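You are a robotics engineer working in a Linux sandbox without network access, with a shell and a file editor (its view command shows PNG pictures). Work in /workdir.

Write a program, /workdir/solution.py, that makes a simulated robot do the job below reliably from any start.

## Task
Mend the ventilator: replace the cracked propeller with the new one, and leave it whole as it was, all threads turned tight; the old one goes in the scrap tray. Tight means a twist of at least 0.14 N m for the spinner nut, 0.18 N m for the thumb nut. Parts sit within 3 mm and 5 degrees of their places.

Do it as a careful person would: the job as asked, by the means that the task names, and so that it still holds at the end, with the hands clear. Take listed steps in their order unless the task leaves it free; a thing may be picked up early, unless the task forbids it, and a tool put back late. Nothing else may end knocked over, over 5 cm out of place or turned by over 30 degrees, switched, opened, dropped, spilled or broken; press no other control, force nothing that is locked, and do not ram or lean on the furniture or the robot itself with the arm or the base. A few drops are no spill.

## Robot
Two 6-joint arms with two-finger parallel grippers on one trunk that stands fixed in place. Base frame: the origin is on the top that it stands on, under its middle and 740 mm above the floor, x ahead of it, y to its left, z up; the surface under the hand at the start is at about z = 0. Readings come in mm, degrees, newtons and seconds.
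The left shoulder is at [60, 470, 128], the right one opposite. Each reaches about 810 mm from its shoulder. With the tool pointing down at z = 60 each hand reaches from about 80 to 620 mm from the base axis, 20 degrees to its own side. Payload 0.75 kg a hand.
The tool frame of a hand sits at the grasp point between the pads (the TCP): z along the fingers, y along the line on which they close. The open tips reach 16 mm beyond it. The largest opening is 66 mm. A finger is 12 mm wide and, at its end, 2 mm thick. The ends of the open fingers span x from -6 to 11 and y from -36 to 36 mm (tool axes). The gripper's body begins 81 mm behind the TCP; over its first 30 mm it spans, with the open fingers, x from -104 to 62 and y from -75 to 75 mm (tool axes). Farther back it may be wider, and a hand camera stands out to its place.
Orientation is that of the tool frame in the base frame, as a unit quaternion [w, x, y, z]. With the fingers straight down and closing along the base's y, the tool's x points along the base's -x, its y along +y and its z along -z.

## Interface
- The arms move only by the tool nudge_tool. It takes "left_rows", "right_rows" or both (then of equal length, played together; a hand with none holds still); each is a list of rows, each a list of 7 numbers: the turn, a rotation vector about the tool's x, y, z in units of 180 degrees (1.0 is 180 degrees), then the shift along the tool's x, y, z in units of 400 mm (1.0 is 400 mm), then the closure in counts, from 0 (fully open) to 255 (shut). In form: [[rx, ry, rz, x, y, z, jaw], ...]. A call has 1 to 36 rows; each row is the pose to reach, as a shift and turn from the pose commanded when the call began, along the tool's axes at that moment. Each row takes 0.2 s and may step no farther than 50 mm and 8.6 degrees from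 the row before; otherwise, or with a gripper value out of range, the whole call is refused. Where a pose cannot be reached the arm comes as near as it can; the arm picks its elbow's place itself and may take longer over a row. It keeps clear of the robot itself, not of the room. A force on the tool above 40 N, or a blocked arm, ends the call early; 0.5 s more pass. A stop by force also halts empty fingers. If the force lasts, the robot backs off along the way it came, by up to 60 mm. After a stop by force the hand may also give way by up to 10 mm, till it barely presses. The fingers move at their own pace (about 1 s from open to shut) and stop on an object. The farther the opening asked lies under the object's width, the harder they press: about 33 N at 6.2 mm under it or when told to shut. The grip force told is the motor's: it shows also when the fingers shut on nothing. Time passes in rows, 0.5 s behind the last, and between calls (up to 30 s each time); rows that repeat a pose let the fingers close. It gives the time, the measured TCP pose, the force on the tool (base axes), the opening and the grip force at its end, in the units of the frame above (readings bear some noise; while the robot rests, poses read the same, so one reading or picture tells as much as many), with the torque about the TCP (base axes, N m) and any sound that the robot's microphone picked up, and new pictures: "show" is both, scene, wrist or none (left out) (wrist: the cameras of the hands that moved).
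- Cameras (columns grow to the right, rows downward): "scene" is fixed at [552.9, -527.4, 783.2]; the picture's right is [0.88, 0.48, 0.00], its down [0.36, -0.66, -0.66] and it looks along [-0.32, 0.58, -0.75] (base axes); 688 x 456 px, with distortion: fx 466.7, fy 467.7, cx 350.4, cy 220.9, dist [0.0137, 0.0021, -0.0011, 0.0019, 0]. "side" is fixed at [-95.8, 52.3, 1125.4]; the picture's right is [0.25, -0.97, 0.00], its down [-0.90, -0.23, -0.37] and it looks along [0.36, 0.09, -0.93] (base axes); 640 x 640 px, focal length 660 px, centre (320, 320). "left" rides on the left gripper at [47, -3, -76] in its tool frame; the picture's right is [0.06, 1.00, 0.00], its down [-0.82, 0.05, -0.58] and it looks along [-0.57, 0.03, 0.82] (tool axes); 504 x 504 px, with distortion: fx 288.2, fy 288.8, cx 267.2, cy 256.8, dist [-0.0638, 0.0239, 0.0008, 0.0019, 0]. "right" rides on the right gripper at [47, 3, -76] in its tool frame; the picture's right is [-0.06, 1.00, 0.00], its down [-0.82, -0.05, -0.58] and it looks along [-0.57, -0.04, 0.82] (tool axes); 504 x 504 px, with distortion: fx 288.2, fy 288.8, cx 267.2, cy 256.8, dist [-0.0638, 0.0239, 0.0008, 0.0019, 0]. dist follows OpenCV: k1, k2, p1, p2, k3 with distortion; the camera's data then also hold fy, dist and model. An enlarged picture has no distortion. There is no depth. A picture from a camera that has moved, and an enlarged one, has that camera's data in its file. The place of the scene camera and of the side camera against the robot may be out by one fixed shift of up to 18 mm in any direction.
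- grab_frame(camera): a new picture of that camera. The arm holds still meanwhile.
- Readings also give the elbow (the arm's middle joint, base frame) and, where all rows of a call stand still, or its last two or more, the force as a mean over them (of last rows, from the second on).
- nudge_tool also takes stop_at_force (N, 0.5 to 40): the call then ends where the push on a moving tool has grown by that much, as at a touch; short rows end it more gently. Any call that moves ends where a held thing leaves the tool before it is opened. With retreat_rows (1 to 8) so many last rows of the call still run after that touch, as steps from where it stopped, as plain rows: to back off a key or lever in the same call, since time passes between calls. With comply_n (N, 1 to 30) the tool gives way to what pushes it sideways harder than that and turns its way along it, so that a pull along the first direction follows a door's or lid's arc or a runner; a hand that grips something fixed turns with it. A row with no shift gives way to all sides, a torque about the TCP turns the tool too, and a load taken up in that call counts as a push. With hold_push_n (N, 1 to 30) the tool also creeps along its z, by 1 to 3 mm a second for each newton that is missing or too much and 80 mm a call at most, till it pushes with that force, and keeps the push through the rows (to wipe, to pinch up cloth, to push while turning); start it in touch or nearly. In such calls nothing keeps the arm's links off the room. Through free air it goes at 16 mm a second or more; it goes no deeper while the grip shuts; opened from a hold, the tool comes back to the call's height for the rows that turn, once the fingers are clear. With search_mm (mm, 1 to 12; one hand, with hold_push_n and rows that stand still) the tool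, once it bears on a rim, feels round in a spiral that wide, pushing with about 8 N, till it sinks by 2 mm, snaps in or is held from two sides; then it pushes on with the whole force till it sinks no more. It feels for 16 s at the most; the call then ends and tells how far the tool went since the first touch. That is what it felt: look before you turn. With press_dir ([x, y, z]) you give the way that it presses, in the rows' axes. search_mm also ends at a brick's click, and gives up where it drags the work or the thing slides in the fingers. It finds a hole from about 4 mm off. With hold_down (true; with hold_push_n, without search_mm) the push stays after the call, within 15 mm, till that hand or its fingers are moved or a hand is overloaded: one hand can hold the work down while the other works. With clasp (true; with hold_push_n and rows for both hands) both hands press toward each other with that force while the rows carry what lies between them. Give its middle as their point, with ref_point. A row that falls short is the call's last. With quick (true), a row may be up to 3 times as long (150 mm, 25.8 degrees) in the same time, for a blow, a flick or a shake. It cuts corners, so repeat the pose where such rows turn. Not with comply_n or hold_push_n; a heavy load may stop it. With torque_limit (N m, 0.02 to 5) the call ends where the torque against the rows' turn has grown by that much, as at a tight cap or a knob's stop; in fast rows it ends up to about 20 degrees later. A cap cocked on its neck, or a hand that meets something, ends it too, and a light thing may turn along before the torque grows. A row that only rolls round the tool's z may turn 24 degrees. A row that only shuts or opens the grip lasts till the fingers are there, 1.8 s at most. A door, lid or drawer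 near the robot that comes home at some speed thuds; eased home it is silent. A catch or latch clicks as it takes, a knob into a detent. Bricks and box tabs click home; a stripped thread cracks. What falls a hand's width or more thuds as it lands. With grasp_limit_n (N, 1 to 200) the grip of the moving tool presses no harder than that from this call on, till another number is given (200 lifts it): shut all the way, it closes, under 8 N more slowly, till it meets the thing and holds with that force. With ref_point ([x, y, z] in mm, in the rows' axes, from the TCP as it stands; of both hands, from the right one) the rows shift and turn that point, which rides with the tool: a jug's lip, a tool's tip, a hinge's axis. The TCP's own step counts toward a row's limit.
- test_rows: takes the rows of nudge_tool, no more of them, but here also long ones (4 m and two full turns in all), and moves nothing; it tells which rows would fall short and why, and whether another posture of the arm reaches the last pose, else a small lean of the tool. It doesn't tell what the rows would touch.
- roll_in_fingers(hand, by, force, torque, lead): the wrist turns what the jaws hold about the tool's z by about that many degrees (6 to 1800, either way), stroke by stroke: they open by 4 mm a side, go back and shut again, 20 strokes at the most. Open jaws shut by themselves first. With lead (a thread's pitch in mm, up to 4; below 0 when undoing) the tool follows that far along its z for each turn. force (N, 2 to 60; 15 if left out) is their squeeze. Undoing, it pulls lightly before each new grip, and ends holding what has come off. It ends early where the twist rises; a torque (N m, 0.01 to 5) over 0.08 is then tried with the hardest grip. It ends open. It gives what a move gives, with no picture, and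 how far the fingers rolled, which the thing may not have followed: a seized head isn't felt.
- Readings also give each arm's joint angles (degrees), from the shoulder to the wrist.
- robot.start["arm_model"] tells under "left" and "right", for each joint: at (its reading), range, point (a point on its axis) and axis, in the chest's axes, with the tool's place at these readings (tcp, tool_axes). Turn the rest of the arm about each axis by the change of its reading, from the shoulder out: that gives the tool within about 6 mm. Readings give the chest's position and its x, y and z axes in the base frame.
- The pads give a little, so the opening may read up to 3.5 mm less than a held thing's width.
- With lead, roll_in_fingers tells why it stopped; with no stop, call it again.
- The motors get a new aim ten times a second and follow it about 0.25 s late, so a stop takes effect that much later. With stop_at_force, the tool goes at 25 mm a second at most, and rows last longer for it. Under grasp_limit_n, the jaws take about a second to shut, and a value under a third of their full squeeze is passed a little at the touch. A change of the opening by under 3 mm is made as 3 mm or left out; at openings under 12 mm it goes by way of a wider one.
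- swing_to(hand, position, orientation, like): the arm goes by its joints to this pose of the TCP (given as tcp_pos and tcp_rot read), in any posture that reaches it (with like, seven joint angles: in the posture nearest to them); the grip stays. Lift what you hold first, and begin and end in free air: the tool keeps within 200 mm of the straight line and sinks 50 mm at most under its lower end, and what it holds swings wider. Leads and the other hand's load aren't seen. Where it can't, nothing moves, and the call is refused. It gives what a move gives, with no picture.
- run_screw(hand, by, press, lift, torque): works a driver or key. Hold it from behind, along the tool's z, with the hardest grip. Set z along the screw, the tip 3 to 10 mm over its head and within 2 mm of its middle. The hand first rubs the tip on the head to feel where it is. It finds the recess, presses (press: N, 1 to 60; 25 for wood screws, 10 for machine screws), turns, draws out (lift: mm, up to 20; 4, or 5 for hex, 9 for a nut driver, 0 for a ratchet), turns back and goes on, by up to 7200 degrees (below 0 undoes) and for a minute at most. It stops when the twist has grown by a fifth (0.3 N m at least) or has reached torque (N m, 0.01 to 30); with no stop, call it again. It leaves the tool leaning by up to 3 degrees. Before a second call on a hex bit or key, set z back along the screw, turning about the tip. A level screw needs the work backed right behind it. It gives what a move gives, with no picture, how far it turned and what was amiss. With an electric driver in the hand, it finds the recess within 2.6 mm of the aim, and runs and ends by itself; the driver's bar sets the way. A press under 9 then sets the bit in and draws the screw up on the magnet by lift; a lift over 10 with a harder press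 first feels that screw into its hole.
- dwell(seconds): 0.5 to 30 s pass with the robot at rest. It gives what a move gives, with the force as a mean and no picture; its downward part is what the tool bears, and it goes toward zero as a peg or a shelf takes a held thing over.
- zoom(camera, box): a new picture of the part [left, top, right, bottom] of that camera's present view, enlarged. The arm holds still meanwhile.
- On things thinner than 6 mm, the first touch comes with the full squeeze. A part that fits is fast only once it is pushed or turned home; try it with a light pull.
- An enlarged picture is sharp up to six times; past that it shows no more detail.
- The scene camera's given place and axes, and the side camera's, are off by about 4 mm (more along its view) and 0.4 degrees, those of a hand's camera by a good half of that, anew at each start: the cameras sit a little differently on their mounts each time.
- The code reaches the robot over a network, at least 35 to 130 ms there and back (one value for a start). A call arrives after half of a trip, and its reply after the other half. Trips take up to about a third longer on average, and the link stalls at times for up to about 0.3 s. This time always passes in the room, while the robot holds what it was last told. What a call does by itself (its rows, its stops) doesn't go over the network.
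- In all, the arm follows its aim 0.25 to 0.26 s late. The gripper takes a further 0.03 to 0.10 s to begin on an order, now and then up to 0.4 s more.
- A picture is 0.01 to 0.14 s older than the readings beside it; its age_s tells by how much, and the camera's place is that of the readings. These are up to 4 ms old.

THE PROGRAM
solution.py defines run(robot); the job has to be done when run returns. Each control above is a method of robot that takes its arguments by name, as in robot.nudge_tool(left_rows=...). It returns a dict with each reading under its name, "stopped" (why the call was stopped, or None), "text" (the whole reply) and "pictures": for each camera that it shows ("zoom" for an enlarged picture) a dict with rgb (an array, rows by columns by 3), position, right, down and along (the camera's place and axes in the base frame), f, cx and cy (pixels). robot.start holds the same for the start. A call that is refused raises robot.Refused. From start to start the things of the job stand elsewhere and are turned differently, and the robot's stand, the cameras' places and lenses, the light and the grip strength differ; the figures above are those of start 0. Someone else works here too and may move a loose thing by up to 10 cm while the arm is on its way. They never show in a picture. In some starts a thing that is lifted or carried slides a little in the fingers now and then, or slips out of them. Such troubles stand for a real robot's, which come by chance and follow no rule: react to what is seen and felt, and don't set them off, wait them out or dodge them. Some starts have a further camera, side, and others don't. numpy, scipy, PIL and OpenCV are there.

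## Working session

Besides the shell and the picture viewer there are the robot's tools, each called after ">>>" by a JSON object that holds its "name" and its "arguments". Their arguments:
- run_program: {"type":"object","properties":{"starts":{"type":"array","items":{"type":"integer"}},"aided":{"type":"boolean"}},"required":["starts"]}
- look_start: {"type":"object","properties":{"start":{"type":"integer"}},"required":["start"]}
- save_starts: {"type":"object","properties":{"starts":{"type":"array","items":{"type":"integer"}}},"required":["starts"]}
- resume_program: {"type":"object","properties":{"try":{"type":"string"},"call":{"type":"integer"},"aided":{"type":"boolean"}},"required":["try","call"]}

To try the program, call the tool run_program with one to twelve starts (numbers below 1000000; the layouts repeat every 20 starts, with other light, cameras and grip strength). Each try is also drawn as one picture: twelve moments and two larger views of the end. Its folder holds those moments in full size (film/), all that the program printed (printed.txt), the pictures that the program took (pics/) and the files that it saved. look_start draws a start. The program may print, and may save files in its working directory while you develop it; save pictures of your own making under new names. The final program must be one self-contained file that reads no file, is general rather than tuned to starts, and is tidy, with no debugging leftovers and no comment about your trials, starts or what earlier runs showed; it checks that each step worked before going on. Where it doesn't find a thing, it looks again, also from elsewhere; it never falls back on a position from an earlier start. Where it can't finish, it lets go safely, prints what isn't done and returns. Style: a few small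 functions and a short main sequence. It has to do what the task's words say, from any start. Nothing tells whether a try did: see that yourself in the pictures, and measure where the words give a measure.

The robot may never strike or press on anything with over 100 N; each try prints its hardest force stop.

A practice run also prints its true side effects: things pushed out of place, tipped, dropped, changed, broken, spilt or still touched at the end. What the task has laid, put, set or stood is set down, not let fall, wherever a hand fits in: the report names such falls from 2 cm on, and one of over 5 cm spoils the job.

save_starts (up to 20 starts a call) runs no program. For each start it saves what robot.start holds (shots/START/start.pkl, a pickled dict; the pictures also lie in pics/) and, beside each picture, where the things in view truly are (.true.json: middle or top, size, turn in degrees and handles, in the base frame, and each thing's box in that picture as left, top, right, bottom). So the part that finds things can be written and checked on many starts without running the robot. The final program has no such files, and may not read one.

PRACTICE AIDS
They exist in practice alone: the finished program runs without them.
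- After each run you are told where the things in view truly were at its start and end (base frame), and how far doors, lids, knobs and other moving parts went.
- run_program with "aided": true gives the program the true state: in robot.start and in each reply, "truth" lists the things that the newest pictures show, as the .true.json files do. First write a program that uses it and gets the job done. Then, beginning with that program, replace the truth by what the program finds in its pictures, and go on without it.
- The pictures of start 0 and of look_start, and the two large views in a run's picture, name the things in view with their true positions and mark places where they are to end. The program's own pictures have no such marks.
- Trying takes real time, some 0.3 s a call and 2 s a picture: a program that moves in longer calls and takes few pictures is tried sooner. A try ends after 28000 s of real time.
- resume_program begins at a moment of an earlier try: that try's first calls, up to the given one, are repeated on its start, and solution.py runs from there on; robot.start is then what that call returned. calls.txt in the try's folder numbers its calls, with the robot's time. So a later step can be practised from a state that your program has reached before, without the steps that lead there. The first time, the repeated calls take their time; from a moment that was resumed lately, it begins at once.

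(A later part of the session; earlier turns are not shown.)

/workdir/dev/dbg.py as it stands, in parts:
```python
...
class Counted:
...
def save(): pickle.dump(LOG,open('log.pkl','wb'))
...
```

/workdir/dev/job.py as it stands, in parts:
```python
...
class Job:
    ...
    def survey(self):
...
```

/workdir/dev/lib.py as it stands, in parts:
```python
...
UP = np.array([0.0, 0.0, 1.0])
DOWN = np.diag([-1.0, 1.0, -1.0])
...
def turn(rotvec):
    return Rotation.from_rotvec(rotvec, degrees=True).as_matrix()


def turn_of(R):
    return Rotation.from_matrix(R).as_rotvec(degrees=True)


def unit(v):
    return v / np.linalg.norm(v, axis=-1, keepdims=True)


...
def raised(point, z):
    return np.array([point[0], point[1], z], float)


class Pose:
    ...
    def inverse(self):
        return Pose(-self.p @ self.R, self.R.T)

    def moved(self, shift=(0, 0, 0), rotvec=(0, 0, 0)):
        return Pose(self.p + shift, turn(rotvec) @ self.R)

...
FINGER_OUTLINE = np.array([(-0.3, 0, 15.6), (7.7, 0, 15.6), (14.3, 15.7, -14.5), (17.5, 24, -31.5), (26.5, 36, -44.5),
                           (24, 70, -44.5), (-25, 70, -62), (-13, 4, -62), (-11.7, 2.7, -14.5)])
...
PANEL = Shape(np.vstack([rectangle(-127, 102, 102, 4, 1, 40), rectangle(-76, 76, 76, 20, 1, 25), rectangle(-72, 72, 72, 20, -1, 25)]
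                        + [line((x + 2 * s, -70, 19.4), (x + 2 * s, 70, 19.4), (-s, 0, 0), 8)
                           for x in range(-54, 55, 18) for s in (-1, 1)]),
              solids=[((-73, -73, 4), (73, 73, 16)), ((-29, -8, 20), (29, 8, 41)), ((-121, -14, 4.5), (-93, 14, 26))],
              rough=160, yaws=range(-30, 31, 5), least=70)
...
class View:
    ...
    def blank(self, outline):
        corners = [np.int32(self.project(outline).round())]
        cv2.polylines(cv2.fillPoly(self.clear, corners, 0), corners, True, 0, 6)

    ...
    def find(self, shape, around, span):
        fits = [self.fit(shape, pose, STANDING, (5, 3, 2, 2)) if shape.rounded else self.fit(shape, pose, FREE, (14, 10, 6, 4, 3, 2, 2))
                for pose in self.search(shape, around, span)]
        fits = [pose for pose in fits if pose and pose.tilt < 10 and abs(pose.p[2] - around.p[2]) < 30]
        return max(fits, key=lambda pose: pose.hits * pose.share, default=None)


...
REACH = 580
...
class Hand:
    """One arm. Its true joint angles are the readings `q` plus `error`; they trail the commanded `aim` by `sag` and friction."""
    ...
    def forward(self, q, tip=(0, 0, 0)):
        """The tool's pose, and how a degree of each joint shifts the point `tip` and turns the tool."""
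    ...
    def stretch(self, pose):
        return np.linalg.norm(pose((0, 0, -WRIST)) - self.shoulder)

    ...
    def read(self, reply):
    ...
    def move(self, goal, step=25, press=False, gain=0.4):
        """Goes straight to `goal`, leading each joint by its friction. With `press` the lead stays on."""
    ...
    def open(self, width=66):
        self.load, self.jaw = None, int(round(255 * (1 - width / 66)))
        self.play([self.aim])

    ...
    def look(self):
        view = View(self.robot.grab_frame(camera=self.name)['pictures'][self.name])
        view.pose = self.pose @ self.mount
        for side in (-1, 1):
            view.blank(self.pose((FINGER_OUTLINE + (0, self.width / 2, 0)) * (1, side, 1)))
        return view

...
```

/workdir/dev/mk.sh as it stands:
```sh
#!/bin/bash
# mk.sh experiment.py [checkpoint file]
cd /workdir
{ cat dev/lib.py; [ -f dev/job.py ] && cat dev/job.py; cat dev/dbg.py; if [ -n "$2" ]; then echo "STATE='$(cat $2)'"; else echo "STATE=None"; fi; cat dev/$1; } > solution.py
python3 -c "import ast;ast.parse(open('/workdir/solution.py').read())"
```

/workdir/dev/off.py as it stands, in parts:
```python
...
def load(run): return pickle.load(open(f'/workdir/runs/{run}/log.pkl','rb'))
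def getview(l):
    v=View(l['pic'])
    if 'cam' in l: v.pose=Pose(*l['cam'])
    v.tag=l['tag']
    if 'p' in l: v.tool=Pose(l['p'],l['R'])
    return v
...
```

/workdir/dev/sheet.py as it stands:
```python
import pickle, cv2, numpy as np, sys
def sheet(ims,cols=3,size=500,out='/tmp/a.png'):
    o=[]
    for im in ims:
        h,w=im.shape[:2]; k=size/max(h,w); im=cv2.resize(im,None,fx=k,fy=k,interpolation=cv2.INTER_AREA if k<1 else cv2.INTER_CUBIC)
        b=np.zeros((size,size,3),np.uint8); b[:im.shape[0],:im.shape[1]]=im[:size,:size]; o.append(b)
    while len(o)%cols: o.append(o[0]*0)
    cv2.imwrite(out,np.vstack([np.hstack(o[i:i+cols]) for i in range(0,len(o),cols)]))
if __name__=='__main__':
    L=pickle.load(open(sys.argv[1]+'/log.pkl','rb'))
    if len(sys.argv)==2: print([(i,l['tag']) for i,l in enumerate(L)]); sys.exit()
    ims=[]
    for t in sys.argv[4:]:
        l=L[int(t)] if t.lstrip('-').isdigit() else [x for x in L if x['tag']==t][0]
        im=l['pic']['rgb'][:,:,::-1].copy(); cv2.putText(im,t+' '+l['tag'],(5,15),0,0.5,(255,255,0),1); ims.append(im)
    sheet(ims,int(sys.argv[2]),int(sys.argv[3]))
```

```bash
cd /workdir; cat > dev/e16.py <<'EOF'
def run(robot):
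    robot=Counted(robot)
    job=Job(robot)
    rng=np.random.default_rng(1)
    try:
        job.survey()
        fan=job.fan
        for hand,park in ((job.left,Pose((150,280,250),DOWN)),(job.right,None)):
            hand.error=np.zeros(6)
            n=0
            base=np.degrees(np.arctan2(*(fan.p-hand.shoulder)[1::-1]))
            goals=[]
            while len(goals)<(22 if hand is job.left else 16):
                psi=base+rng.uniform(-90,90); d=rng.uniform(-20,220); h=rng.uniform(165,290); lean=rng.choice([0,0,rng.uniform(0,35)])
                R=turn(psi*UP)@DOWN
                p=raised(fan.p,h)+d*R[:,0]
                out=unit(raised(p-hand.shoulder,0))
                R=turn(lean*np.cross(out,UP))@R
                g=Pose(p,R)
                if hand.stretch(g)>REACH or hand.stretch(g)<230 or p[0]<90: continue
                if hand is job.left and p[1]<-60: continue
                if hand is job.right and p[1]>120: continue
                goals.append((psi,g))
            for psi,g in sorted(goals,key=lambda x:x[0]):
                try: hand.move(g,35)
                except Trouble as e: print(e); continue
                TAG[0]='cal'; hand.look()
            if park: hand.move(park,35)
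    finally: save()
EOF
dev/mk.sh e16.py
```

```text
(no output)
```

>>> {"name": "run_program", "arguments": {"starts": [1,4,8,13], "aided": true}}

```text
start 1: the program ran to its end; ended at 107 s after 85 calls; force stops 0; side effects: none; picture: runs/024_start1/film.png
truly, at the start (base frame, mm): propeller middle [175.0, -70.0, 16.0], turned 162.0 degrees; louvre panel middle [407.0, 100.0, 105.0], turned -90.0 degrees; spinner nut middle [420.0, 100.0, 83.0], turned -90.0 degrees; thumb nut middle [313.0, 100.0, 100.0], turned -90.0 degrees; cracked propeller middle [421.0, 100.0, 54.0], turned -90.0 degrees; scrap tray top [520.0, -150.0, 4.0], turned -90.0 degrees; scrap tray middle [520.0, -150.0, 15.0], turned -90.0 degrees
truly, at the end (base frame, mm): propeller middle [175.0, -70.0, 16.0], turned 162.0 degrees; louvre panel middle [407.0, 100.0, 105.0], turned -90.0 degrees; spinner nut middle [420.0, 100.0, 83.0], turned -90.0 degrees; thumb nut middle [313.0, 100.0, 100.0], turned -90.0 degrees; cracked propeller middle [421.0, 100.0, 54.0], turned -90.0 degrees; scrap tray top [520.0, -150.0, 4.0], turned -90.0 degrees; scrap tray middle [520.0, -150.0, 15.0], turned -90.0 degrees
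32.96] miss [ 0.32 -0.17  0.13] rot [-0.08  0.24  0.01] F [-4.8  5.2 -2.9] w 65.9 
  l move t=62.0 c47 to [310.86  64.23 197.51] miss [ 0.87 -0.46 -5.32] rot [ 0.45  0.25 -0.12] F [-1.   2.  -3.1] w 65.9 
  l move t=64.6 c49 to [272.98  12.62 275.69] miss [-0.05 -0.05 -0.7 ] rot [ 0.08 -0.16  0.06] F [ 2.1 -4.4  1.6] w 65.9 
  l move t=67.0 c51 to [399.41  76.12 197.11] miss [-0.4   0.65  2.18] rot [-0.37  0.24 -0.27] F [-2.8  2.6 -1.2] w 65.9 
  l move t=70.4 c53 to [150. 280. 250.] miss [-1.21  1.    2.61] rot [-0.99 -0.94  0.  ] F [-0.8  1.7 -1.9] w 65.9 
  r move t=74.2 c54 to [232.6   70.52 199.97] miss [-0.98  1.9  -5.57] rot [-0.88 -0.06  0.24] F [-0.3 -2.2 -0.2] w 65.9 
  r move t=76.4 c56 to [294.14  41.02 232.32] miss [-2.84  0.01 -3.02] rot [-0.41  0.28  0.05] F [-2.4 -2.9 -1.6] w 65.9 
  r move t=79.2 c58 to [252.46 -26.15 215.75] miss [0.44 0.26 2.23] rot [ 0.33 -0.28  0.03] F [-2.4 -5.6 -2.4] w 65.9 
  r move t=81.5 c60 to [300.39   3.35 245.2 ] miss [ 0.32  2.28 -8.  ] rot [-0.28  0.39  0.15] F [ 1.4  2.6 -0.3] w 65.9 
  r move t=83.5 c62 to [353.93  39.93 223.92] miss [-0.53  0.38  1.27] rot [ 0.1   0.09 -0.04] F [-2.1 -2.6 -1.7] w 65.9 
  r move t=85.7 c64 to [322.11 -33.49 245.37] miss [ 1.41  0.33 -3.19] rot [-0.26  0.17  0.06] F [4.5 9.  4.6] w 65.9 
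  r move t=88.1 c66 to [318.71 -70.66 190.61] miss [-1.67 -0.4   2.38] rot [ 0.08 -0.04 -0.09] F [-2.1 -1.1 -2.1] w 65.9 
  r move t=90.7 c68 to [338.81 -40.64 201.88] miss [ 1.03  0.86 -0.1 ] rot [ 0.06 -0.07  0.04] F [3.2 4.  3.5] w 65.9 
  r move t=92.7 c70 to [341.35 -43.82 289.82] miss [-0.41 -1.02  0.49] rot [-0.16 -0.   -0.04] F [-2.5 -3.4 -3.7] w 65.9 
  r move t=94.5 c72 to [355.74 -46.78 231.15] miss [ 0.48  0.1  -0.66] rot [ 0.01  0.1  -0.02] F [0.  0.2 0.1] w 65.9 
  r move t=97.0 c74 to [353.97 -88.67 167.35] miss [-0.45  0.58 -0.34] rot [-0.01  0.16 -0.08] F [-1.  -0.8 -1.5] w 65.9 
  r move t=99.0 c76 to [371.39 -56.95 227.74] miss [ 0.44 -0.39  1.86] rot [ 0.15 -0.23 -0.04] F [-5.4 -7.  -5.7] w 65.9 
  r move t=101.0 c78 to [382.67 -78.48 256.55] miss [ 1.06 -0.8  -1.85] rot [ 0.1   0.14 -0.29] F [-0.2 -0.8 -2. ] w 65.9 
  r move t=102.8 c80 to [386.1  -65.68 243.79] miss [-0.3  -0.22  0.3 ] rot [0.03 0.07 0.18] F [-4.8 -5.8 -5.5] w 65.9 
  r move t=104.6 c82 to [391.05 -47.74 181.33] miss [0.39 0.5  0.15] rot [ 0.06  0.13 -0.17] F [-0.6 -1.4 -1.8] w 65.9 
  r move t=106.7 c84 to [ 390.63 -113.94  240.13] miss [-0.86  0.3   0.98] rot [0.15 0.18 0.05] F [1.  0.9 0. ] w 65.9

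start 4: the program ran to its end; ended at 112 s after 85 calls; force stops 0; side effects: none; picture: runs/024_start4/film.png
truly, at the start (base frame, mm): propeller middle [121.0, -186.0, 16.0], turned -105.0 degrees; louvre panel middle [207.0, 50.0, 105.0], turned -90.0 degrees; spinner nut middle [220.0, 50.0, 83.0], turned -90.0 degrees; thumb nut middle [113.0, 50.0, 100.0], turned -90.0 degrees; cracked propeller middle [221.0, 50.0, 54.0], turned -90.0 degrees; scrap tray top [320.0, -200.0, 4.0], turned -90.0 degrees; scrap tray middle [320.0, -200.0, 15.0], turned -90.0 degrees; fan leaflet middle [456.0, 418.0, 133.0], turned -106.0 degrees
truly, at the end (base frame, mm): propeller middle [121.0, -186.0, 16.0], turned -105.0 degrees; louvre panel middle [207.0, 50.0, 105.0], turned -90.0 degrees; spinner nut middle [220.0, 50.0, 83.0], turned -90.0 degrees; thumb nut middle [113.0, 50.0, 100.0], turned -90.0 degrees; cracked propeller middle [221.0, 50.0, 54.0], turned -90.0 degrees; scrap tray top [320.0, -200.0, 4.0], turned -90.0 degrees; scrap tray middle [320.0, -200.0, 15.0], turned -90.0 degrees; fan leaflet middle [456.0, 418.0, 133.0], turned -106.0 degrees
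.87 0.3  1.24] rot [-0.04  0.25 -0.11] F [-0.5  2.9 -2.3] w 66.0 
  l move t=65.0 c47 to [191.27  58.37 211.89] miss [0.72 0.23 0.5 ] rot [-0.44  0.12 -0.32] F [-1.   2.7 -0.5] w 66.0 
  l move t=67.0 c49 to [128.92  53.15 238.69] miss [ 0.1  -2.78 -1.68] rot [ 0.49 -0.06  0.  ] F [ 1.7 -8.1  4.3] w 66.0 
  l move t=69.3 c51 to [174.12  41.87 197.11] miss [-1.92  1.22 -1.51] rot [ 0.05  0.17 -0.04] F [ 0.2  2.3 -2.2] w 66.0 
  l move t=72.2 c53 to [150. 280. 250.] miss [-0.89  1.78  5.7 ] rot [-1.35 -0.36  0.12] F [ 0.7  1.7 -0.1] w 66.0 
  r move t=76.4 c54 to [124.79  71.45 211.48] miss [-1.21  1.46 -6.09] rot [-0.65 -0.51  0.05] F [0.7 4.4 2.6] w 66.0 
  r move t=78.6 c56 to [177.21  50.42 235.26] miss [-0.8  -0.18 -0.56] rot [-0.6   0.1   0.06] F [-0.9 -2.2 -0.7] w 66.0 
  r move t=80.9 c58 to [107.14  19.86 221.38] miss [ 0.87 -0.66  0.11] rot [ 0.04 -0.33 -0.02] F [-0.9 -6.1 -2.1] w 66.0 
  r move t=83.7 c60 to [122.08 -46.28 212.62] miss [-0.58  1.18 -5.93] rot [-0.42 -0.02  0.  ] F [0.5 7.  2.3] w 66.0 
  r move t=86.0 c62 to [141.04 -72.25 184.54] miss [ 0.74 -1.37  1.45] rot [ 0.31 -0.09 -0.1 ] F [-0.4  1.   0.9] w 66.0 
  r move t=88.6 c64 to [ 167.08 -108.28  201.88] miss [-0.25 -0.2   1.63] rot [ 0.11  0.1  -0.18] F [-0.3  0.7 -1.2] w 66.0 
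  r move t=90.5 c66 to [ 185.06 -109.31  231.15] miss [-0.35 -1.29  1.05] rot [ 0.06 -0.2   0.25] F [-0.1 -4.  -3.6] w 66.0 
  r move t=92.9 c68 to [ 202.26 -158.57  261.83] miss [-0.74  1.46 -0.75] rot [0.21 0.17 0.2 ] F [-1.5 -1.  -1.7] w 66.0 
  r move t=95.6 c70 to [211.79  12.02 198.04] miss [ 2.5  -1.64  0.07] rot [-0.18  0.29 -0.12] F [-2.4 -9.9 -4.7] w 66.0 
  r move t=98.1 c72 to [ 219.94 -131.98  256.55] miss [-0.52  0.97 -1.05] rot [0.12 0.07 0.18] F [1.7 2.3 0.3] w 66.0 
  r move t=100.0 c74 to [ 219.56 -118.73  243.79] miss [ 0.24  0.5  -1.08] rot [-0.06  0.   -0.15] F [-1.  -0.8 -0.2] w 66.0 
  r move t=102.0 c76 to [227.1  -91.03 230.19] miss [-0.58  0.71 -0.88] rot [ 0.07 -0.08  0.15] F [ 0.1 -1.5 -2.6] w 66.0 
  r move t=104.3 c78 to [228.57  11.89 181.77] miss [ 1.53 -1.2   0.84] rot [-0.33 -0.06 -0.31] F [-2.7 -9.8 -3.9] w 66.0 
  r move t=106.8 c80 to [272.99 -66.42 240.81] miss [ 0.7   1.03 -3.8 ] rot [-0.56  0.33 -0.06] F [3.2 4.  1.9] w 66.0 
  r move t=108.6 c82 to [251.78 -21.2  191.16] miss [-1.26 -1.29  5.26] rot [ 0.31 -0.07 -0.  ] F [-3.3 -8.3 -3.5] w 66.0 
  r move t=111.7 c84 to [255.22  20.96 167.68] miss [ 0.39  0.76 -3.69] rot [-0.32  0.03 -0.15] F [ 1.2  4.  -0.7] w 66.0

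start 8: the program ran to its end; ended at 107 s after 85 calls; force stops 0; side effects: none; picture: runs/024_start8/film.png
truly, at the start (base frame, mm): propeller middle [207.0, -90.0, 16.0], turned 56.0 degrees; louvre panel middle [407.0, 50.0, 105.0], turned -90.0 degrees; spinner nut middle [420.0, 50.0, 83.0], turned -90.0 degrees; thumb nut middle [313.0, 50.0, 100.0], turned -90.0 degrees; cracked propeller middle [421.0, 50.0, 54.0], turned -90.0 degrees; scrap tray top [520.0, -200.0, 4.0], turned -90.0 degrees; scrap tray middle [520.0, -200.0, 15.0], turned -90.0 degrees
truly, at the end (base frame, mm): propeller middle [207.0, -90.0, 16.0], turned 56.0 degrees; louvre panel middle [407.0, 50.0, 105.0], turned -90.0 degrees; spinner nut middle [420.0, 50.0, 83.0], turned -90.0 degrees; thumb nut middle [313.0, 50.0, 100.0], turned -90.0 degrees; cracked propeller middle [421.0, 50.0, 54.0], turned -90.0 degrees; scrap tray top [520.0, -200.0, 4.0], turned -90.0 degrees; scrap tray middle [520.0, -200.0, 15.0], turned -90.0 degrees; fan leaflet middle [673.0, 243.0, 133.0], turned -81.0 degrees
2 221.05] miss [-1.75  0.56 -2.26] rot [0.35 0.4  0.14] F [-1.9  4.4 -3.3] w 66.0 
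  l move t=61.0 c47 to [288.96  55.22 181.08] miss [1.53 0.47 0.93] rot [-0.07 -0.22 -0.13] F [-3.2  6.9 -4.4] w 66.0 
  l move t=62.8 c49 to [226.77  28.   183.82] miss [-0.27 -0.39 -0.62] rot [ 0.13 -0.1   0.07] F [-3.5  7.  -2.7] w 66.0 
  l move t=65.6 c51 to [278.31 -28.66 275.69] miss [ 0.58 -0.23 -0.29] rot [ 0.09  0.05 -0.02] F [-1.4  3.9 -3.4] w 66.0 
  l move t=69.0 c53 to [150. 280. 250.] miss [ 1.   -0.1   3.46] rot [-1.14 -0.7   0.16] F [ 0.7 -1.3  2.5] w 66.0 
  r move t=72.6 c54 to [288.26  22.95 285.53] miss [ 1.03 -0.09 -6.23] rot [-1.16 -0.   -0.09] F [-1.4 -4.5 -2.1] w 66.0 
  r move t=75.2 c56 to [228.58 -17.33 197.77] miss [-0.06  0.81 -2.07] rot [-0.18 -0.06  0.05] F [-0.5 -1.2 -1.2] w 66.0 
  r move t=78.0 c58 to [300.58  -0.7  232.32] miss [ 0.81  1.67 -8.02] rot [-0.52  0.53 -0.18] F [ 1.3  2.1 -1.7] w 66.0 
  r move t=80.2 c60 to [319.36 -11.09 212.62] miss [ 0.03 -0.63  3.08] rot [0.26 0.   0.11] F [-3.2 -5.9 -3.4] w 66.0 
  r move t=82.2 c62 to [255.35 -65.54 215.75] miss [ 1.05  0.74 -2.44] rot [-0.37 -0.06 -0.07] F [2.  8.6 2.8] w 66.0 
  r move t=85.1 c64 to [360.22  -4.99 223.92] miss [-1.23 -1.7   1.87] rot [0.   0.23 0.06] F [-2.1 -2.4 -1.7] w 66.0 
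  r move t=87.9 c66 to [284.17 -75.97 271.99] miss [ 0.31 -0.22  1.3 ] rot [ 0.22 -0.18 -0.11] F [-1.1 -3.4 -3.3] w 66.0 
  r move t=89.9 c68 to [328.44 -41.93 184.54] miss [ 0.67  0.67 -0.04] rot [ 0.06 -0.06 -0.08] F [0.6 0.7 0.1] w 66.0 
  r move t=92.3 c70 to [324.51 -76.6  245.37] miss [ 0.17  0.89 -0.26] rot [ 0.12 -0.11 -0.17] F [3.1 4.7 3.6] w 66.0 
  r move t=94.1 c72 to [343.17 -87.95 289.82] miss [ 0.09 -1.19  0.38] rot [ 0.17 -0.01  0.17] F [1.5 1.  1.8] w 66.0 
  r move t=95.9 c74 to [357.38 -91.67 231.15] miss [-0.12 -0.06  0.25] rot [ 0.17  0.17 -0.18] F [1.8 3.4 1.3] w 66.0 
  r move t=98.1 c76 to [ 372.46 -102.67  227.74] miss [-0.16 -0.64  0.37] rot [-0.01  0.12  0.21] F [-3.7 -4.6 -3.7] w 66.0 
  r move t=100.1 c78 to [ 382.57 -124.77  256.55] miss [ 0.01 -0.45 -0.24] rot [ 0.23  0.11 -0.14] F [1.8 2.4 1.3] w 66.0 
  r move t=101.9 c80 to [ 386.68 -112.17  243.79] miss [-0.38 -0.24 -0.09] rot [-0.09  0.14 -0.06] F [-1.1 -0.4 -1.1] w 66.0 
  r move t=103.7 c82 to [392.59 -94.53 181.33] miss [0.92 0.24 0.16] rot [-0.16 -0.08 -0.1 ] F [-0.2 -1.3 -1.1] w 66.0 
  r move t=107.3 c84 to [467.37   7.3  167.68] miss [-0.7   0.86 -2.48] rot [-0.08  0.15  0.07] F [-2.7 -2.8 -2. ] w 66.0

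start 13: the program ran to its end; ended at 116 s after 85 calls; force stops 0; side effects: none; picture: runs/024_start13/film.png
truly, at the start (base frame, mm): propeller middle [156.0, -215.0, 16.0], turned 114.0 degrees; louvre panel middle [307.0, 0.0, 105.0], turned -90.0 degrees; spinner nut middle [320.0, 0.0, 83.0], turned -90.0 degrees; thumb nut middle [213.0, 0.0, 100.0], turned -90.0 degrees; cracked propeller middle [321.0, 0.0, 54.0], turned -90.0 degrees; scrap tray top [420.0, -250.0, 4.0], turned -90.0 degrees; fan leaflet middle [562.0, 349.0, 133.0], turned -93.0 degrees; scrap tray middle [420.0, -250.0, 15.0], turned -90.0 degrees
truly, at the end (base frame, mm): propeller middle [156.0, -215.0, 16.0], turned 114.0 degrees; louvre panel middle [307.0, 0.0, 105.0], turned -90.0 degrees; spinner nut middle [320.0, 0.0, 83.0], turned -90.0 degrees; thumb nut middle [213.0, 0.0, 100.0], turned -90.0 degrees; cracked propeller middle [321.0, 0.0, 54.0], turned -90.0 degrees; scrap tray top [420.0, -250.0, 4.0], turned -90.0 degrees; scrap tray middle [420.0, -250.0, 15.0], turned -90.0 degrees
.36 -0.72  0.11] rot [ 0.03  0.06 -0.19] F [-0.1 -0.5  0.2] w 65.9 
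  l move t=67.2 c47 to [ 98.66  18.14 183.82] miss [-1.04 -1.68  0.18] rot [ 0.02  0.07 -0.29] F [ 0.1 -0.3 -0.2] w 65.9 
  l move t=69.5 c49 to [185.7  -12.15 197.51] miss [-0.98 -1.3   1.88] rot [-0.26 -0.   -0.05] F [-1.8  3.9 -1.9] w 65.9 
  l move t=72.2 c51 to [133.95 -49.84 275.69] miss [-0.14 -0.11 -6.69] rot [ 0.88 -0.03  0.14] F [-0.1  3.8 -4.3] w 65.9 
  l move t=75.7 c53 to [150. 280. 250.] miss [-5.92  0.63  4.29] rot [-1.48 -0.54  0.19] F [-0.2 -0.4  0.5] w 65.9 
  r move t=80.3 c54 to [228.04  24.42 211.48] miss [ 2.44 -0.5  -6.99] rot [-1.15 -0.34 -0.26] F [1.5 6.3 2.7] w 65.9 
  r move t=82.7 c56 to [274.74  -7.35 235.26] miss [-1.13  0.67 -4.05] rot [-0.63  0.08  0.41] F [-1.3 -2.2 -1.9] w 65.9 
  r move t=85.0 c58 to [199.75 -22.19 221.38] miss [ 2.64 -0.21  0.51] rot [ 0.05 -0.07 -0.15] F [ 0.3 -2.8 -1.3] w 65.9 
  r move t=87.3 c60 to [153.96 -77.21 196.41] miss [ 0.42  2.24 -5.21] rot [-0.56 -0.02 -0.12] F [0.9 3.6 0.2] w 65.9 
  r move t=89.3 c62 to [ 110.94 -107.79  197.77] miss [-1.23  0.07 -1.16] rot [-0.06  0.1  -0.1 ] F [-0.3  3.1  0.5] w 65.9 
  r move t=91.6 c64 to [200.18 -90.   212.62] miss [-0.89 -1.3   2.58] rot [ 0.11 -0.18  0.12] F [ 0.6 -0.2 -1.4] w 65.9 
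  r move t=93.9 c66 to [ 213.14 -119.43  184.54] miss [ 0.37 -0.96  1.66] rot [ 0.25  0.1  -0.02] F [-0.9 -2.7 -2.1] w 65.9 
  r move t=96.8 c68 to [ 248.2  -165.06  231.15] miss [-1.13  1.04  1.27] rot [ 0.3  -0.27  0.01] F [0.  2.9 0.9] w 65.9 
  r move t=99.3 c70 to [300.3  -52.27 198.04] miss [ 0.92 -2.64 -0.14] rot [-0.12  0.1   0.22] F [-4.  -6.2 -4.3] w 65.9 
  r move t=101.8 c72 to [ 277.42 -194.67  256.55] miss [-1.17  1.28 -0.35] rot [0.27 0.15 0.06] F [0.6 2.2 1.3] w 65.9 
  r move t=103.7 c74 to [ 279.88 -181.64  243.79] miss [-0.77  0.26  1.51] rot [ 0.15 -0.01 -0.21] F [ 0.   0.7 -0.4] w 65.9 
  r move t=105.9 c76 to [ 293.18 -156.2   230.19] miss [0.53 1.5  0.01] rot [0.05 0.01 0.19] F [3.2 3.9 3.1] w 65.9 
  r move t=108.2 c78 to [316.65 -55.98 181.77] miss [ 0.64  0.17 -0.16] rot [-0.07  0.2  -0.02] F [0.7 1.2 0.4] w 65.9 
  r move t=110.5 c80 to [ 343.28 -141.99  240.81] miss [ 1.82 -0.32 -3.21] rot [-0.04  0.22 -0.24] F [2.  0.6 0.2] w 65.9 
  r move t=112.5 c82 to [332.25 -93.27 191.16] miss [-0.27 -2.03  3.74] rot [ 0.16 -0.22 -0.11] F [-2.8 -3.6 -1.4] w 65.9 
  r move t=115.7 c84 to [344.63 -52.83 167.68] miss [ 0.68 -0.18 -2.97] rot [-0.42  0.16  0.05] F [-0.2  0.3 -1.6] w 65.9
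```

```bash
cd /workdir; cat > dev/cal1.py <<'EOF'
exec(open('/workdir/dev/off.py').read())
class R_: pass
def hands(n):
    r=R_(); r.start=pickle.load(open(f'/workdir/shots/{n}/start.pkl','rb')); return {k:Hand(r,k) for k in ('left','right')}
FAN={0:(320,100),1:(420,100),4:(220,50),8:(420,50),13:(320,0)}
if __name__=='__main__':
  D={}
  for n in (1,4,8,13):
    L=load(f'024_start{n}'); H=hands(n); known=Pose((*FAN[n],85))
    for l in L:
        if l['tag']!='cal': continue
        v=getview(l); h=H[l['hand']]
        for side in (-1,1): v.blank(v.tool((FINGER_OUTLINE+(0,33,0))*(1,side,1)))
        s=v.find(PANEL,known,30)
        if not s: print(n,l['hand'],'none'); continue
        # true tool pose
        T=known@s.inverse()@v.tool
        D.setdefault((n,l['hand']),[]).append(dict(q=l['q'],tool=(v.tool.p,v.tool.R),true=(T.p,T.R),mount=l['mount'],hits=s.hits))
        print(n,l['hand'][0],l['q'].round(0),'dp',T.p-v.tool.p,'drot',turn_of(T.R@v.tool.R.T),s.hits)
  pickle.dump(D,open('/tmp/cal.pkl','wb'))
EOF
python3 dev/cal1.py | awk '$1==4 || $1==8' 
```

```text
4 l [  49.   21.   61.    0.   99. -106.] dp [-2.01  2.07 -0.23] drot [-1.41  2.71 -5.55] 403
4 l [ 56.  17.  69.   0.  94. -97.] dp [-2.59  2.26 -0.65] drot [-1.04  2.95 -5.31] 372
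4 l [ 67.   7.  87.  -0.  75. -74.] dp [-2.48  3.18 -1.58] drot [ 0.01  2.05 -4.8 ] 341
4 l [ 70.  -4.  91.  -0.  63. -56.] dp [-1.39  2.57 -2.49] drot [ 0.88  0.34 -4.49] 241
4 l [ 65.  12.  68.   0. 100. -58.] dp [-2.79  2.64 -1.31] drot [-0.55  3.11 -5.59] 404
4 l [ 50.  -2.  99.   0.  83. -66.] dp [-3.65  0.69 -0.63] drot [-1.36  2.93 -4.66] 386
4 l [ 69.  16.  57.  -0. 107. -41.] dp [-2.34  3.6  -1.31] drot [-0.44  3.29 -5.97] 413
4 l [ 62.  -6. 107.  -0.  65. -43.] dp [-2.46  2.45 -1.54] drot [-0.05  1.89 -4.37] 342
4 l [ 64. -10. 102.   0.  88. -21.] dp [-4.16  1.33 -0.57] drot [-0.82  3.25 -4.99] 353
4 l [ 70.  16.  65.   0.  98. -14.] dp [-2.26  3.26 -1.38] drot [-0.48  3.24 -5.53] 357
4 l [ 61. -17. 110.   0.  87. -23.] dp [-4.67  0.96 -0.42] drot [-0.78  3.22 -4.92] 401
4 l [ 70.  -5. 111.  -0.  52.  -5.] dp [-0.5   3.4  -2.18] drot [ 0.43  1.03 -3.78] 254
4 l [70. -4. 89.  0. 95.  2.] dp [-3.78  2.12 -0.55] drot [-0.45  3.29 -5.36] 383
4 l [ 73. -23. 122.   0.  81.   5.] dp [-5.21  2.13 -0.96] drot [-0.38  3.22 -4.57] 386
4 left none
4 l [72. 12. 77.  0. 91. 36.] dp [-2.41  3.08 -1.16] drot [-0.53  3.16 -5.17] 348
4 left none
4 l [77. -2. 94. -0. 75. 47.] dp [-2.66  3.15 -1.75] drot [ 0.12  1.82 -4.83] 363
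4 l [77. 10. 76.  0. 94. 62.] dp [-2.57  3.61 -1.44] drot [-0.32  3.06 -5.26] 401
4 l [72. 14. 74.  0. 91. 60.] dp [-2.25  3.44 -1.13] drot [-0.56  3.04 -5.18] 348
4 l [81. 14. 70. -0. 96. 82.] dp [-2.26  4.1  -1.44] drot [-0.13  3.   -5.38] 414
4 l [75. 14. 77.  0. 86. 94.] dp [-1.99  4.02 -1.47] drot [-0.34  2.64 -4.97] 337
4 r [84. 28. 56. -1. 80. 95.] dp [ 8.07 -7.27 -3.8 ] drot [-1.97  0.44  1.39] 360
4 r [77. 29. 49. -0. 90. 70.] dp [ 7.18 -7.07 -2.95] drot [-1.81  0.91  1.5 ] 357
4 r [ 85.  29.  50.  -0. 101.  66.] dp [ 7.98 -7.53 -1.85] drot [-1.93  1.05  1.53] 377
4 r [82.  5. 89. -0. 73. 33.] dp [ 6.78 -7.18 -3.34] drot [-2.05  0.92  1.37] 323
4 r [78.  9. 87. -0. 84. 17.] dp [ 6.17 -7.13 -1.61] drot [-1.97  1.52  1.29] 366
4 r [ 74. -13. 113.   0.  53.  -1.] dp [ 6.64 -7.9  -6.39] drot [-1.18  1.09  1.5 ] 239
4 r [ 71. -10. 103.  -0.  65. -11.] dp [ 5.59 -6.28 -3.6 ] drot [-2.25  1.29  1.31] 405
4 r [ 66.  -3.  87.   0.  96. -23.] dp [ 4.13 -6.2  -1.49] drot [-1.8   2.04  1.46] 407
4 r [ 72.  32.  49.   0.  99. -20.] dp [ 5.94 -7.35 -1.5 ] drot [-1.95  1.68  1.51] 371
4 r [ 65. -11.  99.   0.  70. -28.] dp [ 4.6  -5.88 -3.5 ] drot [-2.15  1.47  1.47] 405
4 r [ 66.  -3.  92.  -0.  79. -27.] dp [ 4.4  -6.47 -2.7 ] drot [-2.07  1.67  1.39] 408
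4 r [ 66.  11.  76.  -0.  93. -30.] dp [ 4.37 -6.75 -1.19] drot [-1.9   1.94  1.43] 373
4 r [ 71.  33.  50.  -0.  97. -42.] dp [ 5.62 -7.23 -1.17] drot [-2.01  1.73  1.39] 339
4 r [ 62.  21.  59.  -0. 100. -55.] dp [ 4.22 -6.5  -1.29] drot [-1.79  2.07  1.52] 383
4 r [ 67.  26.  59.   0.  95. -52.] dp [ 5.01 -7.07 -1.51] drot [-1.99  1.88  1.44] 323
4 r [ 68.  16.  86.  -0.  50. -75.] dp [ 6.23 -6.68 -5.25] drot [-2.49  0.96  0.99] 253
8 l [ 45.  35.  45.  -0.  90. -73.] dp [ 0.82 -5.62 -1.18] drot [ 1.76 -3.38  4.2 ] 327
8 left none
8 l [ 48.  23.  56.  -0.  71. -55.] dp [-0.44 -6.14  0.22] drot [ 0.38 -2.34  3.54] 225
8 left none
8 left none
8 l [ 42.  17.  78.  -0.  71. -41.] dp [ 1.43 -4.42 -0.73] drot [ 1.73 -3.2   2.78] 310
8 l [ 43.  13.  74.  -0.  93. -19.] dp [ 3.72 -3.09 -1.34] drot [ 2.47 -4.17  3.64] 347
8 l [ 42.   6.  85.   0.  89. -20.] dp [ 4.23 -1.82 -1.36] drot [ 2.65 -4.14  3.38] 346
8 l [47. 16. 83. -0. 59. -6.] dp [-0.23 -6.51 -0.52] drot [ 0.83 -3.02  2.18] 231
8 l [ 48. -10. 110.  -0.  53.   2.] dp [ 1.28 -4.98 -0.18] drot [ 0.6  -2.64  1.92] 362
8 l [ 48.  22.  53.   0. 105.   2.] dp [ 2.72 -4.6  -1.42] drot [ 2.02 -4.39  4.58] 380
8 l [49. -0. 99. -0. 81.  3.] dp [ 4.91 -2.49 -1.42] drot [ 1.95 -4.4   2.67] 390
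8 l [56. -0. 84. -0. 96. 22.] dp [ 5.12 -3.4  -1.79] drot [ 1.36 -4.82  3.93] 383
8 l [57. 11. 74. -0. 96. 31.] dp [ 4.06 -4.4  -1.85] drot [ 1.41 -4.87  3.85] 387
8 l [55. 14. 71.  0. 95. 30.] dp [ 3.78 -4.26 -1.82] drot [ 1.49 -4.82  3.87] 375
8 l [ 60.  -3. 106.  -0.  49.  46.] dp [-0.13 -6.67 -0.43] drot [-0.04 -2.77  1.74] 335
8 l [63. 10. 82. -0. 80. 55.] dp [ 3.   -5.15 -1.28] drot [ 0.64 -4.34  3.16] 389
8 l [59. 22. 61.  0. 97. 52.] dp [ 2.86 -4.88 -1.82] drot [ 1.26 -4.92  4.  ] 371
8 l [53. 22. 62.  0. 84. 46.] dp [ 1.9  -5.41 -1.21] drot [ 1.2  -3.89  3.85] 351
8 l [61. 23. 66. -0. 90. 60.] dp [ 2.55 -5.22 -1.96] drot [ 1.09 -4.89  3.51] 358
8 left none
8 l [66. 24. 50.  0. 83. 94.] dp [ 0.78 -6.49 -1.25] drot [ 0.04 -3.09  4.5 ] 341
8 r [65. 22. 54. -0. 79. 53.] dp [-0.56  5.19 -1.55] drot [ 0.16 -2.41  0.43] 341
8 r [70. 26. 59. -0. 95. 51.] dp [ 0.56  4.72 -3.45] drot [ 0.4  -2.17  0.87] 377
8 r [63. 14. 78.  0. 58. 41.] dp [-1.13  4.87 -1.04] drot [-0.01 -2.45  0.94] 319
8 r [60. 25. 58.  0. 83. 31.] dp [-0.    4.92 -2.4 ] drot [-0.03 -2.35  0.72] 328
8 r [64. 19. 68. -0. 94. 31.] dp [ 1.07  5.06 -2.91] drot [ 0.16 -2.07  0.89] 389
8 r [57. 18. 71.  0. 60. 19.] dp [-1.07  4.71 -1.  ] drot [-0.13 -2.48  0.89] 345
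8 r [ 60.  22.  51.  -0. 107.  20.] dp [ 0.51  5.87 -3.31] drot [ 0.11 -2.21  0.49] 365
8 r [58. 32. 52. -0. 96. 16.] dp [ 0.56  4.79 -3.06] drot [-0.08 -2.25  0.82] 322
8 r [56.  9. 77. -0. 74.  7.] dp [-0.06  4.51 -1.66] drot [-0.2  -2.38  0.87] 343
8 r [53. 13. 62.  0. 88. -4.] dp [-0.06  4.74 -1.95] drot [-0.21 -2.35  0.53] 355
8 r [ 52.  10.  80.   0.  69. -10.] dp [-0.05  4.44 -1.3 ] drot [-0.46 -2.34  0.91] 334
8 r [ 50.  20.  64.   0.  89. -19.] dp [ 0.58  4.34 -1.88] drot [-0.4  -2.22  0.76] 338
8 r [ 47.   8.  77.   0.  74. -26.] dp [ 0.07  4.67 -1.11] drot [-0.65 -2.29  0.84] 320
8 r [ 48.  17.  65.   0.  85. -26.] dp [ 0.89  4.29 -1.41] drot [-0.5  -2.07  0.83] 334
8 r [ 48.  21.  71.  -0.  77. -25.] dp [ 0.51  4.18 -1.72] drot [-0.44 -2.09  1.14] 285
8 r [ 50.  38.  49.   0.  64. -74.] dp [-1.05  4.66 -0.91] drot [-0.68 -2.14  0.93] 239
```

```bash
cd /workdir; cat > dev/cal2.py <<'EOF'
__name__='x'
exec(open('/workdir/dev/cal1.py').read())
D=pickle.load(open('/tmp/cal.pkl','rb'))
def model(h,q,x,kind):
    e=x[:6].copy()
    T,J=h.forward(q+e)
    if 'g' in kind:
        tau=J[2]/np.radians(1)/400   # lever / 400 mm
        T,J=h.forward(q+e+tau*np.array([0,x[12],x[13],x[14],x[14],0]))
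    if 'w' in kind: T=Pose(T.p,turn(J[3:,3:5]@x[6:8])@T.R)
    if 'W' in kind: T=Pose(T.p,turn(J[3:,3]*x[6])@turn(J[3:,4]*x[7])@T.R)
    if 'b' in kind: T=Pose(T.p,turn([x[6],x[7],0])@T.R)
    if 't' in kind: T=T@Pose(x[15:18])
    if 's' in kind: T=T.moved(x[18:21])
    if 'm' in kind: T=T@Pose((0,0,16))@Pose((0,0,0),turn(x[9:12]))@Pose((0,0,-16))
    return T
for (n,name),obs in D.items():
    h=hands(n)[name]; known=Pose((*FAN[n],85))
    for kind in ('m','wm','bm','wmt','wmg','wms','wmtg'):
        def res(x):
            out=[]
            for o in obs:
                T=model(h,o['q'],x,kind); S=T@Pose(*o['true']).inverse()@known
                out.append(np.r_[S.p-known.p,turn_of(S.R)*3])
            return np.array(out)
        x=least_squares(lambda x:np.r_[res(x).ravel(),x*0.05],np.zeros(21),method='lm').x
        r=res(x); print(n,name[0],f'{kind:5s}','rms',np.sqrt((r**2).mean(0))/[1,1,1,3,3,3],'e',x[:6],'w',x[6:8],'m',x[9:12],'g',x[12:15] if 'g' in kind else '','t',x[15:18] if 't' in kind else '',x[18:] if 's' in kind else '')
EOF
python3 dev/cal2.py
```

```text
1 l m     rms [0.36 0.46 0.19 0.08 0.1  0.13] e [ 0.91 -0.08  0.33 -1.6  -1.27  0.3 ] w [0. 0.] m [-0.03  0.05 -0.64] g  t  
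1 l wm    rms [0.35 0.4  0.22 0.08 0.1  0.09] e [ 0.69 -0.01  0.21 -1.05 -1.12  0.35] w [-0.57 -0.13] m [-0.01  0.07 -0.43] g  t  
1 l bm    rms [0.35 0.47 0.19 0.08 0.1  0.12] e [ 0.85 -0.06  0.29 -1.43 -1.23  0.32] w [ 0.1  -0.18] m [ 0.02  0.08 -0.58] g  t  
1 l wmt   rms [0.31 0.35 0.25 0.08 0.09 0.07] e [ 0.7   0.    0.17 -1.14 -1.05  0.41] w [-0.45 -0.19] m [-0.07  0.08 -0.4 ] g  t [ 0.02 -0.54  0.08] 
1 l wmg   rms [0.36 0.39 0.21 0.08 0.1  0.09] e [ 0.7   0.16  0.2  -1.07 -0.98  0.33] w [-0.56 -0.26] m [-0.01  0.08 -0.45] g [ 0.08  0.14 -0.33] t  
1 l wms   rms [0.27 0.21 0.21 0.08 0.09 0.05] e [ 0.56 -0.01  0.22 -1.68 -1.21  0.47] w [ 0.11 -0.05] m [-0.07  0.04 -0.23] g  t  [-2.66 -1.92 -0.1 ]
1 l wmtg  rms [0.3  0.31 0.24 0.09 0.09 0.06] e [ 0.7   0.5   0.14 -1.18 -0.69  0.41] w [-0.41 -0.54] m [-0.08  0.07 -0.41] g [ 0.23  0.32 -0.46] t [ 0.07 -0.59 -0.32] 
1 r m     rms [0.85 0.84 0.2  0.12 0.17 0.24] e [-2.27  0.01 -0.61  3.85  3.04  0.03] w [0. 0.] m [-0.44  0.27 -1.51] g  t  
1 r wm    rms [0.51 0.79 0.38 0.12 0.09 0.11] e [-1.37 -0.23 -0.27  1.33  2.57  0.07] w [2.67 0.53] m [-0.13  0.07 -0.82] g  t  
1 r bm    rms [0.69 0.86 0.21 0.11 0.13 0.23] e [-1.91 -0.07 -0.52  2.82  2.88  0.02] w [0.6  1.36] m [ 0.03  0.13 -1.4 ] g  t  
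1 r wmt   rms [0.45 0.25 0.38 0.09 0.07 0.08] e [-1.35 -0.11 -0.42  1.98  3.1  -0.39] w [ 1.83 -0.16] m [-0.38  0.26 -0.38] g  t [-1.08 -2.83 -0.53] 
1 r wmg   rms [0.5  0.79 0.3  0.12 0.08 0.11] e [-1.37  0.03 -0.71  1.32  2.62  0.06] w [2.66 0.52] m [-0.15  0.08 -0.8 ] g [ 0.18 -0.47  0.12] t  
1 r wms   rms [0.42 0.29 0.19 0.08 0.06 0.07] e [-1.19 -0.48  0.01  3.81  2.94 -0.35] w [0.03 0.03] m [-0.32  0.17 -0.28] g  t  [ 9.9  -3.86 -0.61]
1 r wmtg  rms [0.46 0.23 0.29 0.08 0.07 0.08] e [-1.34  0.52 -1.17  1.96  3.35 -0.38] w [ 1.84 -0.28] m [-0.39  0.27 -0.37] g [ 0.43 -0.67  0.48] t [-1.11 -2.91 -0.38] 
4 l m     rms [0.47 0.28 0.33 0.07 0.07 0.08] e [-1.25 -0.1   0.37  3.    0.62 -2.96] w [0. 0.] m [ 0.19 -0.06  3.29] g  t  
4 l wm    rms [0.37 0.26 0.28 0.06 0.08 0.05] e [-1.03  0.08  0.12  2.52  0.97 -2.74] w [ 0.5  -0.32] m [ 0.19 -0.02  3.32] g  t  
4 l bm    rms [0.49 0.25 0.28 0.06 0.07 0.08] e [-1.21  0.02  0.2   2.91  0.86 -2.8 ] w [-0.26 -0.01] m [ 0.19 -0.01  3.4 ] g  t  
4 l wmt   rms [0.37 0.23 0.28 0.06 0.07 0.04] e [-1.04  0.05  0.09  2.57  1.   -3.05] w [ 0.44 -0.3 ] m [ 0.22 -0.03  3.03] g  t [0.03 0.23 0.35] 
4 l wmg   rms [0.37 0.22 0.23 0.05 0.07 0.05] e [-1.06  0.73  0.25  2.59  1.58 -2.96] w [ 0.47 -0.84] m [ 0.17 -0.04  3.12] g [ 0.31  0.78 -1.12] t  
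4 l wms   rms [0.23 0.17 0.24 0.07 0.06 0.04] e [-0.98  0.07 -0.04  3.1   0.82 -2.73] w [-0.1  -0.01] m [ 0.22 -0.06  3.3 ] g  t  [ 1.75  1.95 -1.07]
4 l wmtg  rms [0.36 0.19 0.24 0.05 0.06 0.04] e [-1.06  0.66  0.21  2.64  1.58 -3.05] w [ 0.41 -0.78] m [ 0.2  -0.05  3.04] g [ 0.29  0.75 -1.26] t [0.11 0.23 0.44] 
4 r m     rms [0.58 0.67 0.63 0.26 0.19 0.2 ] e [-1.2   0.52 -0.42  0.73  2.16  0.44] w [0. 0.] m [-0.33  0.02 -2.85] g  t  
4 r wm    rms [0.27 0.66 0.43 0.26 0.1  0.12] e [-0.67  0.22  0.05 -0.66  1.5   0.02] w [1.46 0.61] m [-0.26 -0.08 -2.01] g  t  
4 r bm    rms [0.38 0.7  0.43 0.26 0.16 0.17] e [-0.96  0.27 -0.04  0.06  1.61  0.13] w [-0.29  0.98] m [-0.14 -0.15 -2.4 ] g  t  
4 r wmt   rms [0.27 0.4  0.44 0.25 0.11 0.09] e [-0.72  0.06  0.14 -0.4   1.53 -1.04] w [1.16 0.55] m [-0.36 -0.01 -1.03] g  t [-0.55 -0.91  0.71] 
4 r wmg   rms [0.25 0.66 0.27 0.26 0.11 0.12] e [-0.65  0.56 -0.6  -0.7   1.74  0.08] w [1.52 0.47] m [-0.25 -0.1  -2.05] g [ 0.2  -0.61  0.9 ] t  
4 r wms   rms [0.2  0.22 0.32 0.25 0.07 0.07] e [-0.38  0.04 -0.04  0.53  2.18 -1.01] w [0.18 0.14] m [-0.38 -0.04 -0.75] g  t  [ 6.82  0.22 -1.53]
4 r wmtg  rms [0.29 0.34 0.28 0.23 0.13 0.08] e [-0.71  0.26 -0.59 -0.38  1.51 -1.04] w [1.15 0.52] m [-0.36 -0.03 -1.03] g [ 0.08 -1.03  1.81] t [-0.52 -1.05 -0.64] 
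8 l m     rms [0.62 0.4  0.32 0.08 0.11 0.18] e [ 2.07  0.36 -0.05 -4.9  -1.23  0.75] w [0. 0.] m [ 0.15 -0.2  -4.66] g  t  
8 l wm    rms [0.48 0.35 0.38 0.06 0.09 0.08] e [ 1.73  0.3   0.03 -3.93 -1.37  1.63] w [-1.01  0.12] m [ 0.21 -0.2  -3.53] g  t  
8 l bm    rms [0.56 0.39 0.34 0.08 0.1  0.14] e [ 1.93  0.32 -0.   -4.45 -1.31  1.33] w [ 0.41 -0.42] m [ 0.3  -0.18 -4.02] g  t  
8 l wmt   rms [0.21 0.31 0.42 0.06 0.06 0.05] e [ 1.72  0.19  0.08 -4.06 -1.29  2.6 ] w [-0.83  0.04] m [ 0.1  -0.15 -2.59] g  t [-0.39 -0.88  0.52] 
8 l wmg   rms [0.48 0.34 0.3  0.07 0.09 0.08] e [ 1.71  0.59 -0.48 -3.88 -1.18  1.61] w [-1.05  0.03] m [ 0.21 -0.21 -3.53] g [ 0.18 -0.45  0.43] t  
8 l wms   rms [0.2  0.25 0.25 0.06 0.05 0.04] e [ 1.56  0.09  0.07 -4.89 -0.98  2.96] w [ 0.04 -0.13] m [ 0.1  -0.21 -2.08] g  t  [-2.68 -4.32 -1.35]
8 l wmtg  rms [0.2  0.33 0.34 0.06 0.06 0.05] e [ 1.7   0.06 -0.36 -3.98 -1.35  2.58] w [-0.88  0.2 ] m [ 0.09 -0.15 -2.58] g [ 0.   -0.6   0.38] t [-0.44 -0.91  1.28] 
8 r m     rms [0.46 0.43 0.3  0.11 0.12 0.15] e [ 0.91  0.1   0.42 -1.85 -1.5  -0.76] w [0. 0.] m [-0.   -0.15  0.56] g  t  
8 r wm    rms [0.4  0.32 0.34 0.06 0.09 0.07] e [ 0.55 -0.03  0.64 -0.76 -1.78 -0.55] w [-1.14  0.2 ] m [-0.09 -0.16  0.09] g  t  
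8 r bm    rms [0.37 0.37 0.29 0.08 0.09 0.12] e [ 0.68 -0.08  0.72 -1.14 -1.87 -0.6 ] w [-0.82 -0.63] m [-0.29 -0.22  0.36] g  t  
8 r wmt   rms [0.23 0.25 0.34 0.08 0.09 0.04] e [ 0.55 -0.05  0.67 -0.94 -1.7  -0.22] w [-0.9   0.06] m [-0.   -0.1  -0.23] g  t [-0.42  0.79 -0.14] 
8 r wmg   rms [0.38 0.3  0.31 0.07 0.09 0.06] e [ 0.56  0.04  0.91 -0.79 -1.65 -0.52] w [-1.13  0.04] m [-0.1  -0.15  0.07] g [-0.03  0.52 -0.76] t  
8 r wms   rms [0.25 0.28 0.28 0.08 0.08 0.03] e [ 0.41 -0.01  0.54 -1.59 -1.63 -0.22] w [-0.23  0.13] m [-0.01 -0.17 -0.35] g  t  [-3.34  2.47 -0.3 ]
8 r wmtg  rms [0.22 0.25 0.33 0.07 0.09 0.04] e [ 0.56  0.06  0.8  -0.95 -1.56 -0.22] w [-0.9  -0.07] m [-0.01 -0.1  -0.22] g [ 0.01  0.34 -0.5 ] t [-0.4   0.76 -0.05] 
13 l m     rms [1.84 1.11 1.38 0.34 1.71 0.27] e [-1.35 -0.18  0.4   3.23  0.88  3.71] w [0. 0.] m [-0.1  -0.52  2.06] g  t  
13 l wm    rms [1.87 1.13 1.42 0.34 1.67 0.26] e [-2.01 -0.29  0.65  4.9   0.59  4.16] w [-1.71  0.21] m [-0.04 -0.55  3.05] g  t  
13 l bm    rms [1.7  1.19 1.49 0.35 1.63 0.34] e [-1.91  0.11  0.05  4.7   1.38  4.23] w [ 0.39 -1.89] m [ 0.36 -0.32  2.94] g  t  
13 l wmt   rms [1.87 1.04 1.41 0.37 1.65 0.25] e [-2.02 -0.32  0.52  5.06  0.77  0.45] w [-1.92  0.19] m [ 0.05 -0.53 -0.57] g  t [-0.17  1.13  1.03] 
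13 l wmg   rms [1.84 1.24 1.21 0.33 1.66 0.26] e [-2.07  0.6   1.46  5.1   1.66  4.29] w [-1.81 -0.68] m [-0.05 -0.58  3.24] g [ 0.28  2.14 -2.08] t  
13 l wms   rms [1.87 1.13 1.4  0.35 1.67 0.25] e [-1.94 -0.26  0.48  5.27  0.53  2.6 ] w [-2.11  0.42] m [-0.01 -0.57  1.46] g  t  [ 1.39  1.67 -0.98]
13 l wmtg  rms [1.83 1.2  1.24 0.36 1.64 0.26] e [-2.06  1.01  1.38  5.27  1.89  0.52] w [-2.02 -0.96] m [ 0.05 -0.59 -0.43] g [ 0.42  2.26 -2.08] t [ 0.09  1.17 -1.13] 
13 r m     rms [0.61 0.4  0.7  0.09 0.15 0.08] e [ 0.53  0.51 -0.83 -2.14  1.08 -1.02] w [0. 0.] m [-0.51 -0.02 -0.82] g  t  
13 r wm    rms [0.45 0.37 0.6  0.11 0.14 0.06] e [ 0.78  0.19 -0.34 -2.76  0.42 -1.28] w [0.64 0.56] m [-0.48 -0.07 -0.34] g  t  
13 r bm    rms [0.52 0.42 0.6  0.09 0.11 0.05] e [ 0.72  0.28 -0.48 -2.62  0.6  -1.29] w [-0.15  0.74] m [-0.38 -0.16 -0.36] g  t  
13 r wmt   rms [0.28 0.27 0.59 0.11 0.11 0.07] e [ 0.76  0.11 -0.37 -2.69  0.59 -0.84] w [0.56 0.42] m [-0.49  0.03 -0.8 ] g  t [-0.78  0.01  0.61] 
13 r wmg   rms [0.43 0.31 0.36 0.08 0.14 0.06] e [ 0.8   1.04 -1.45 -2.79  1.13 -1.14] w [0.7  0.04] m [-0.47 -0.09 -0.46] g [ 0.43 -0.68  0.33] t  
13 r wms   rms [0.28 0.25 0.35 0.1  0.11 0.07] e [ 0.8   0.02 -0.52 -2.62  1.39 -1.07] w [ 0.49 -0.12] m [-0.48  0.   -0.54] g  t  [ 1.9   2.47 -1.8 ]
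13 r wmtg  rms [0.27 0.25 0.36 0.07 0.1  0.07] e [ 0.77  0.22 -1.29 -2.7   0.91 -0.82] w [0.6  0.37] m [-0.47  0.03 -0.82] g [ 0.09 -0.79  0.02] t [-0.77 -0.01  2.06] 
```

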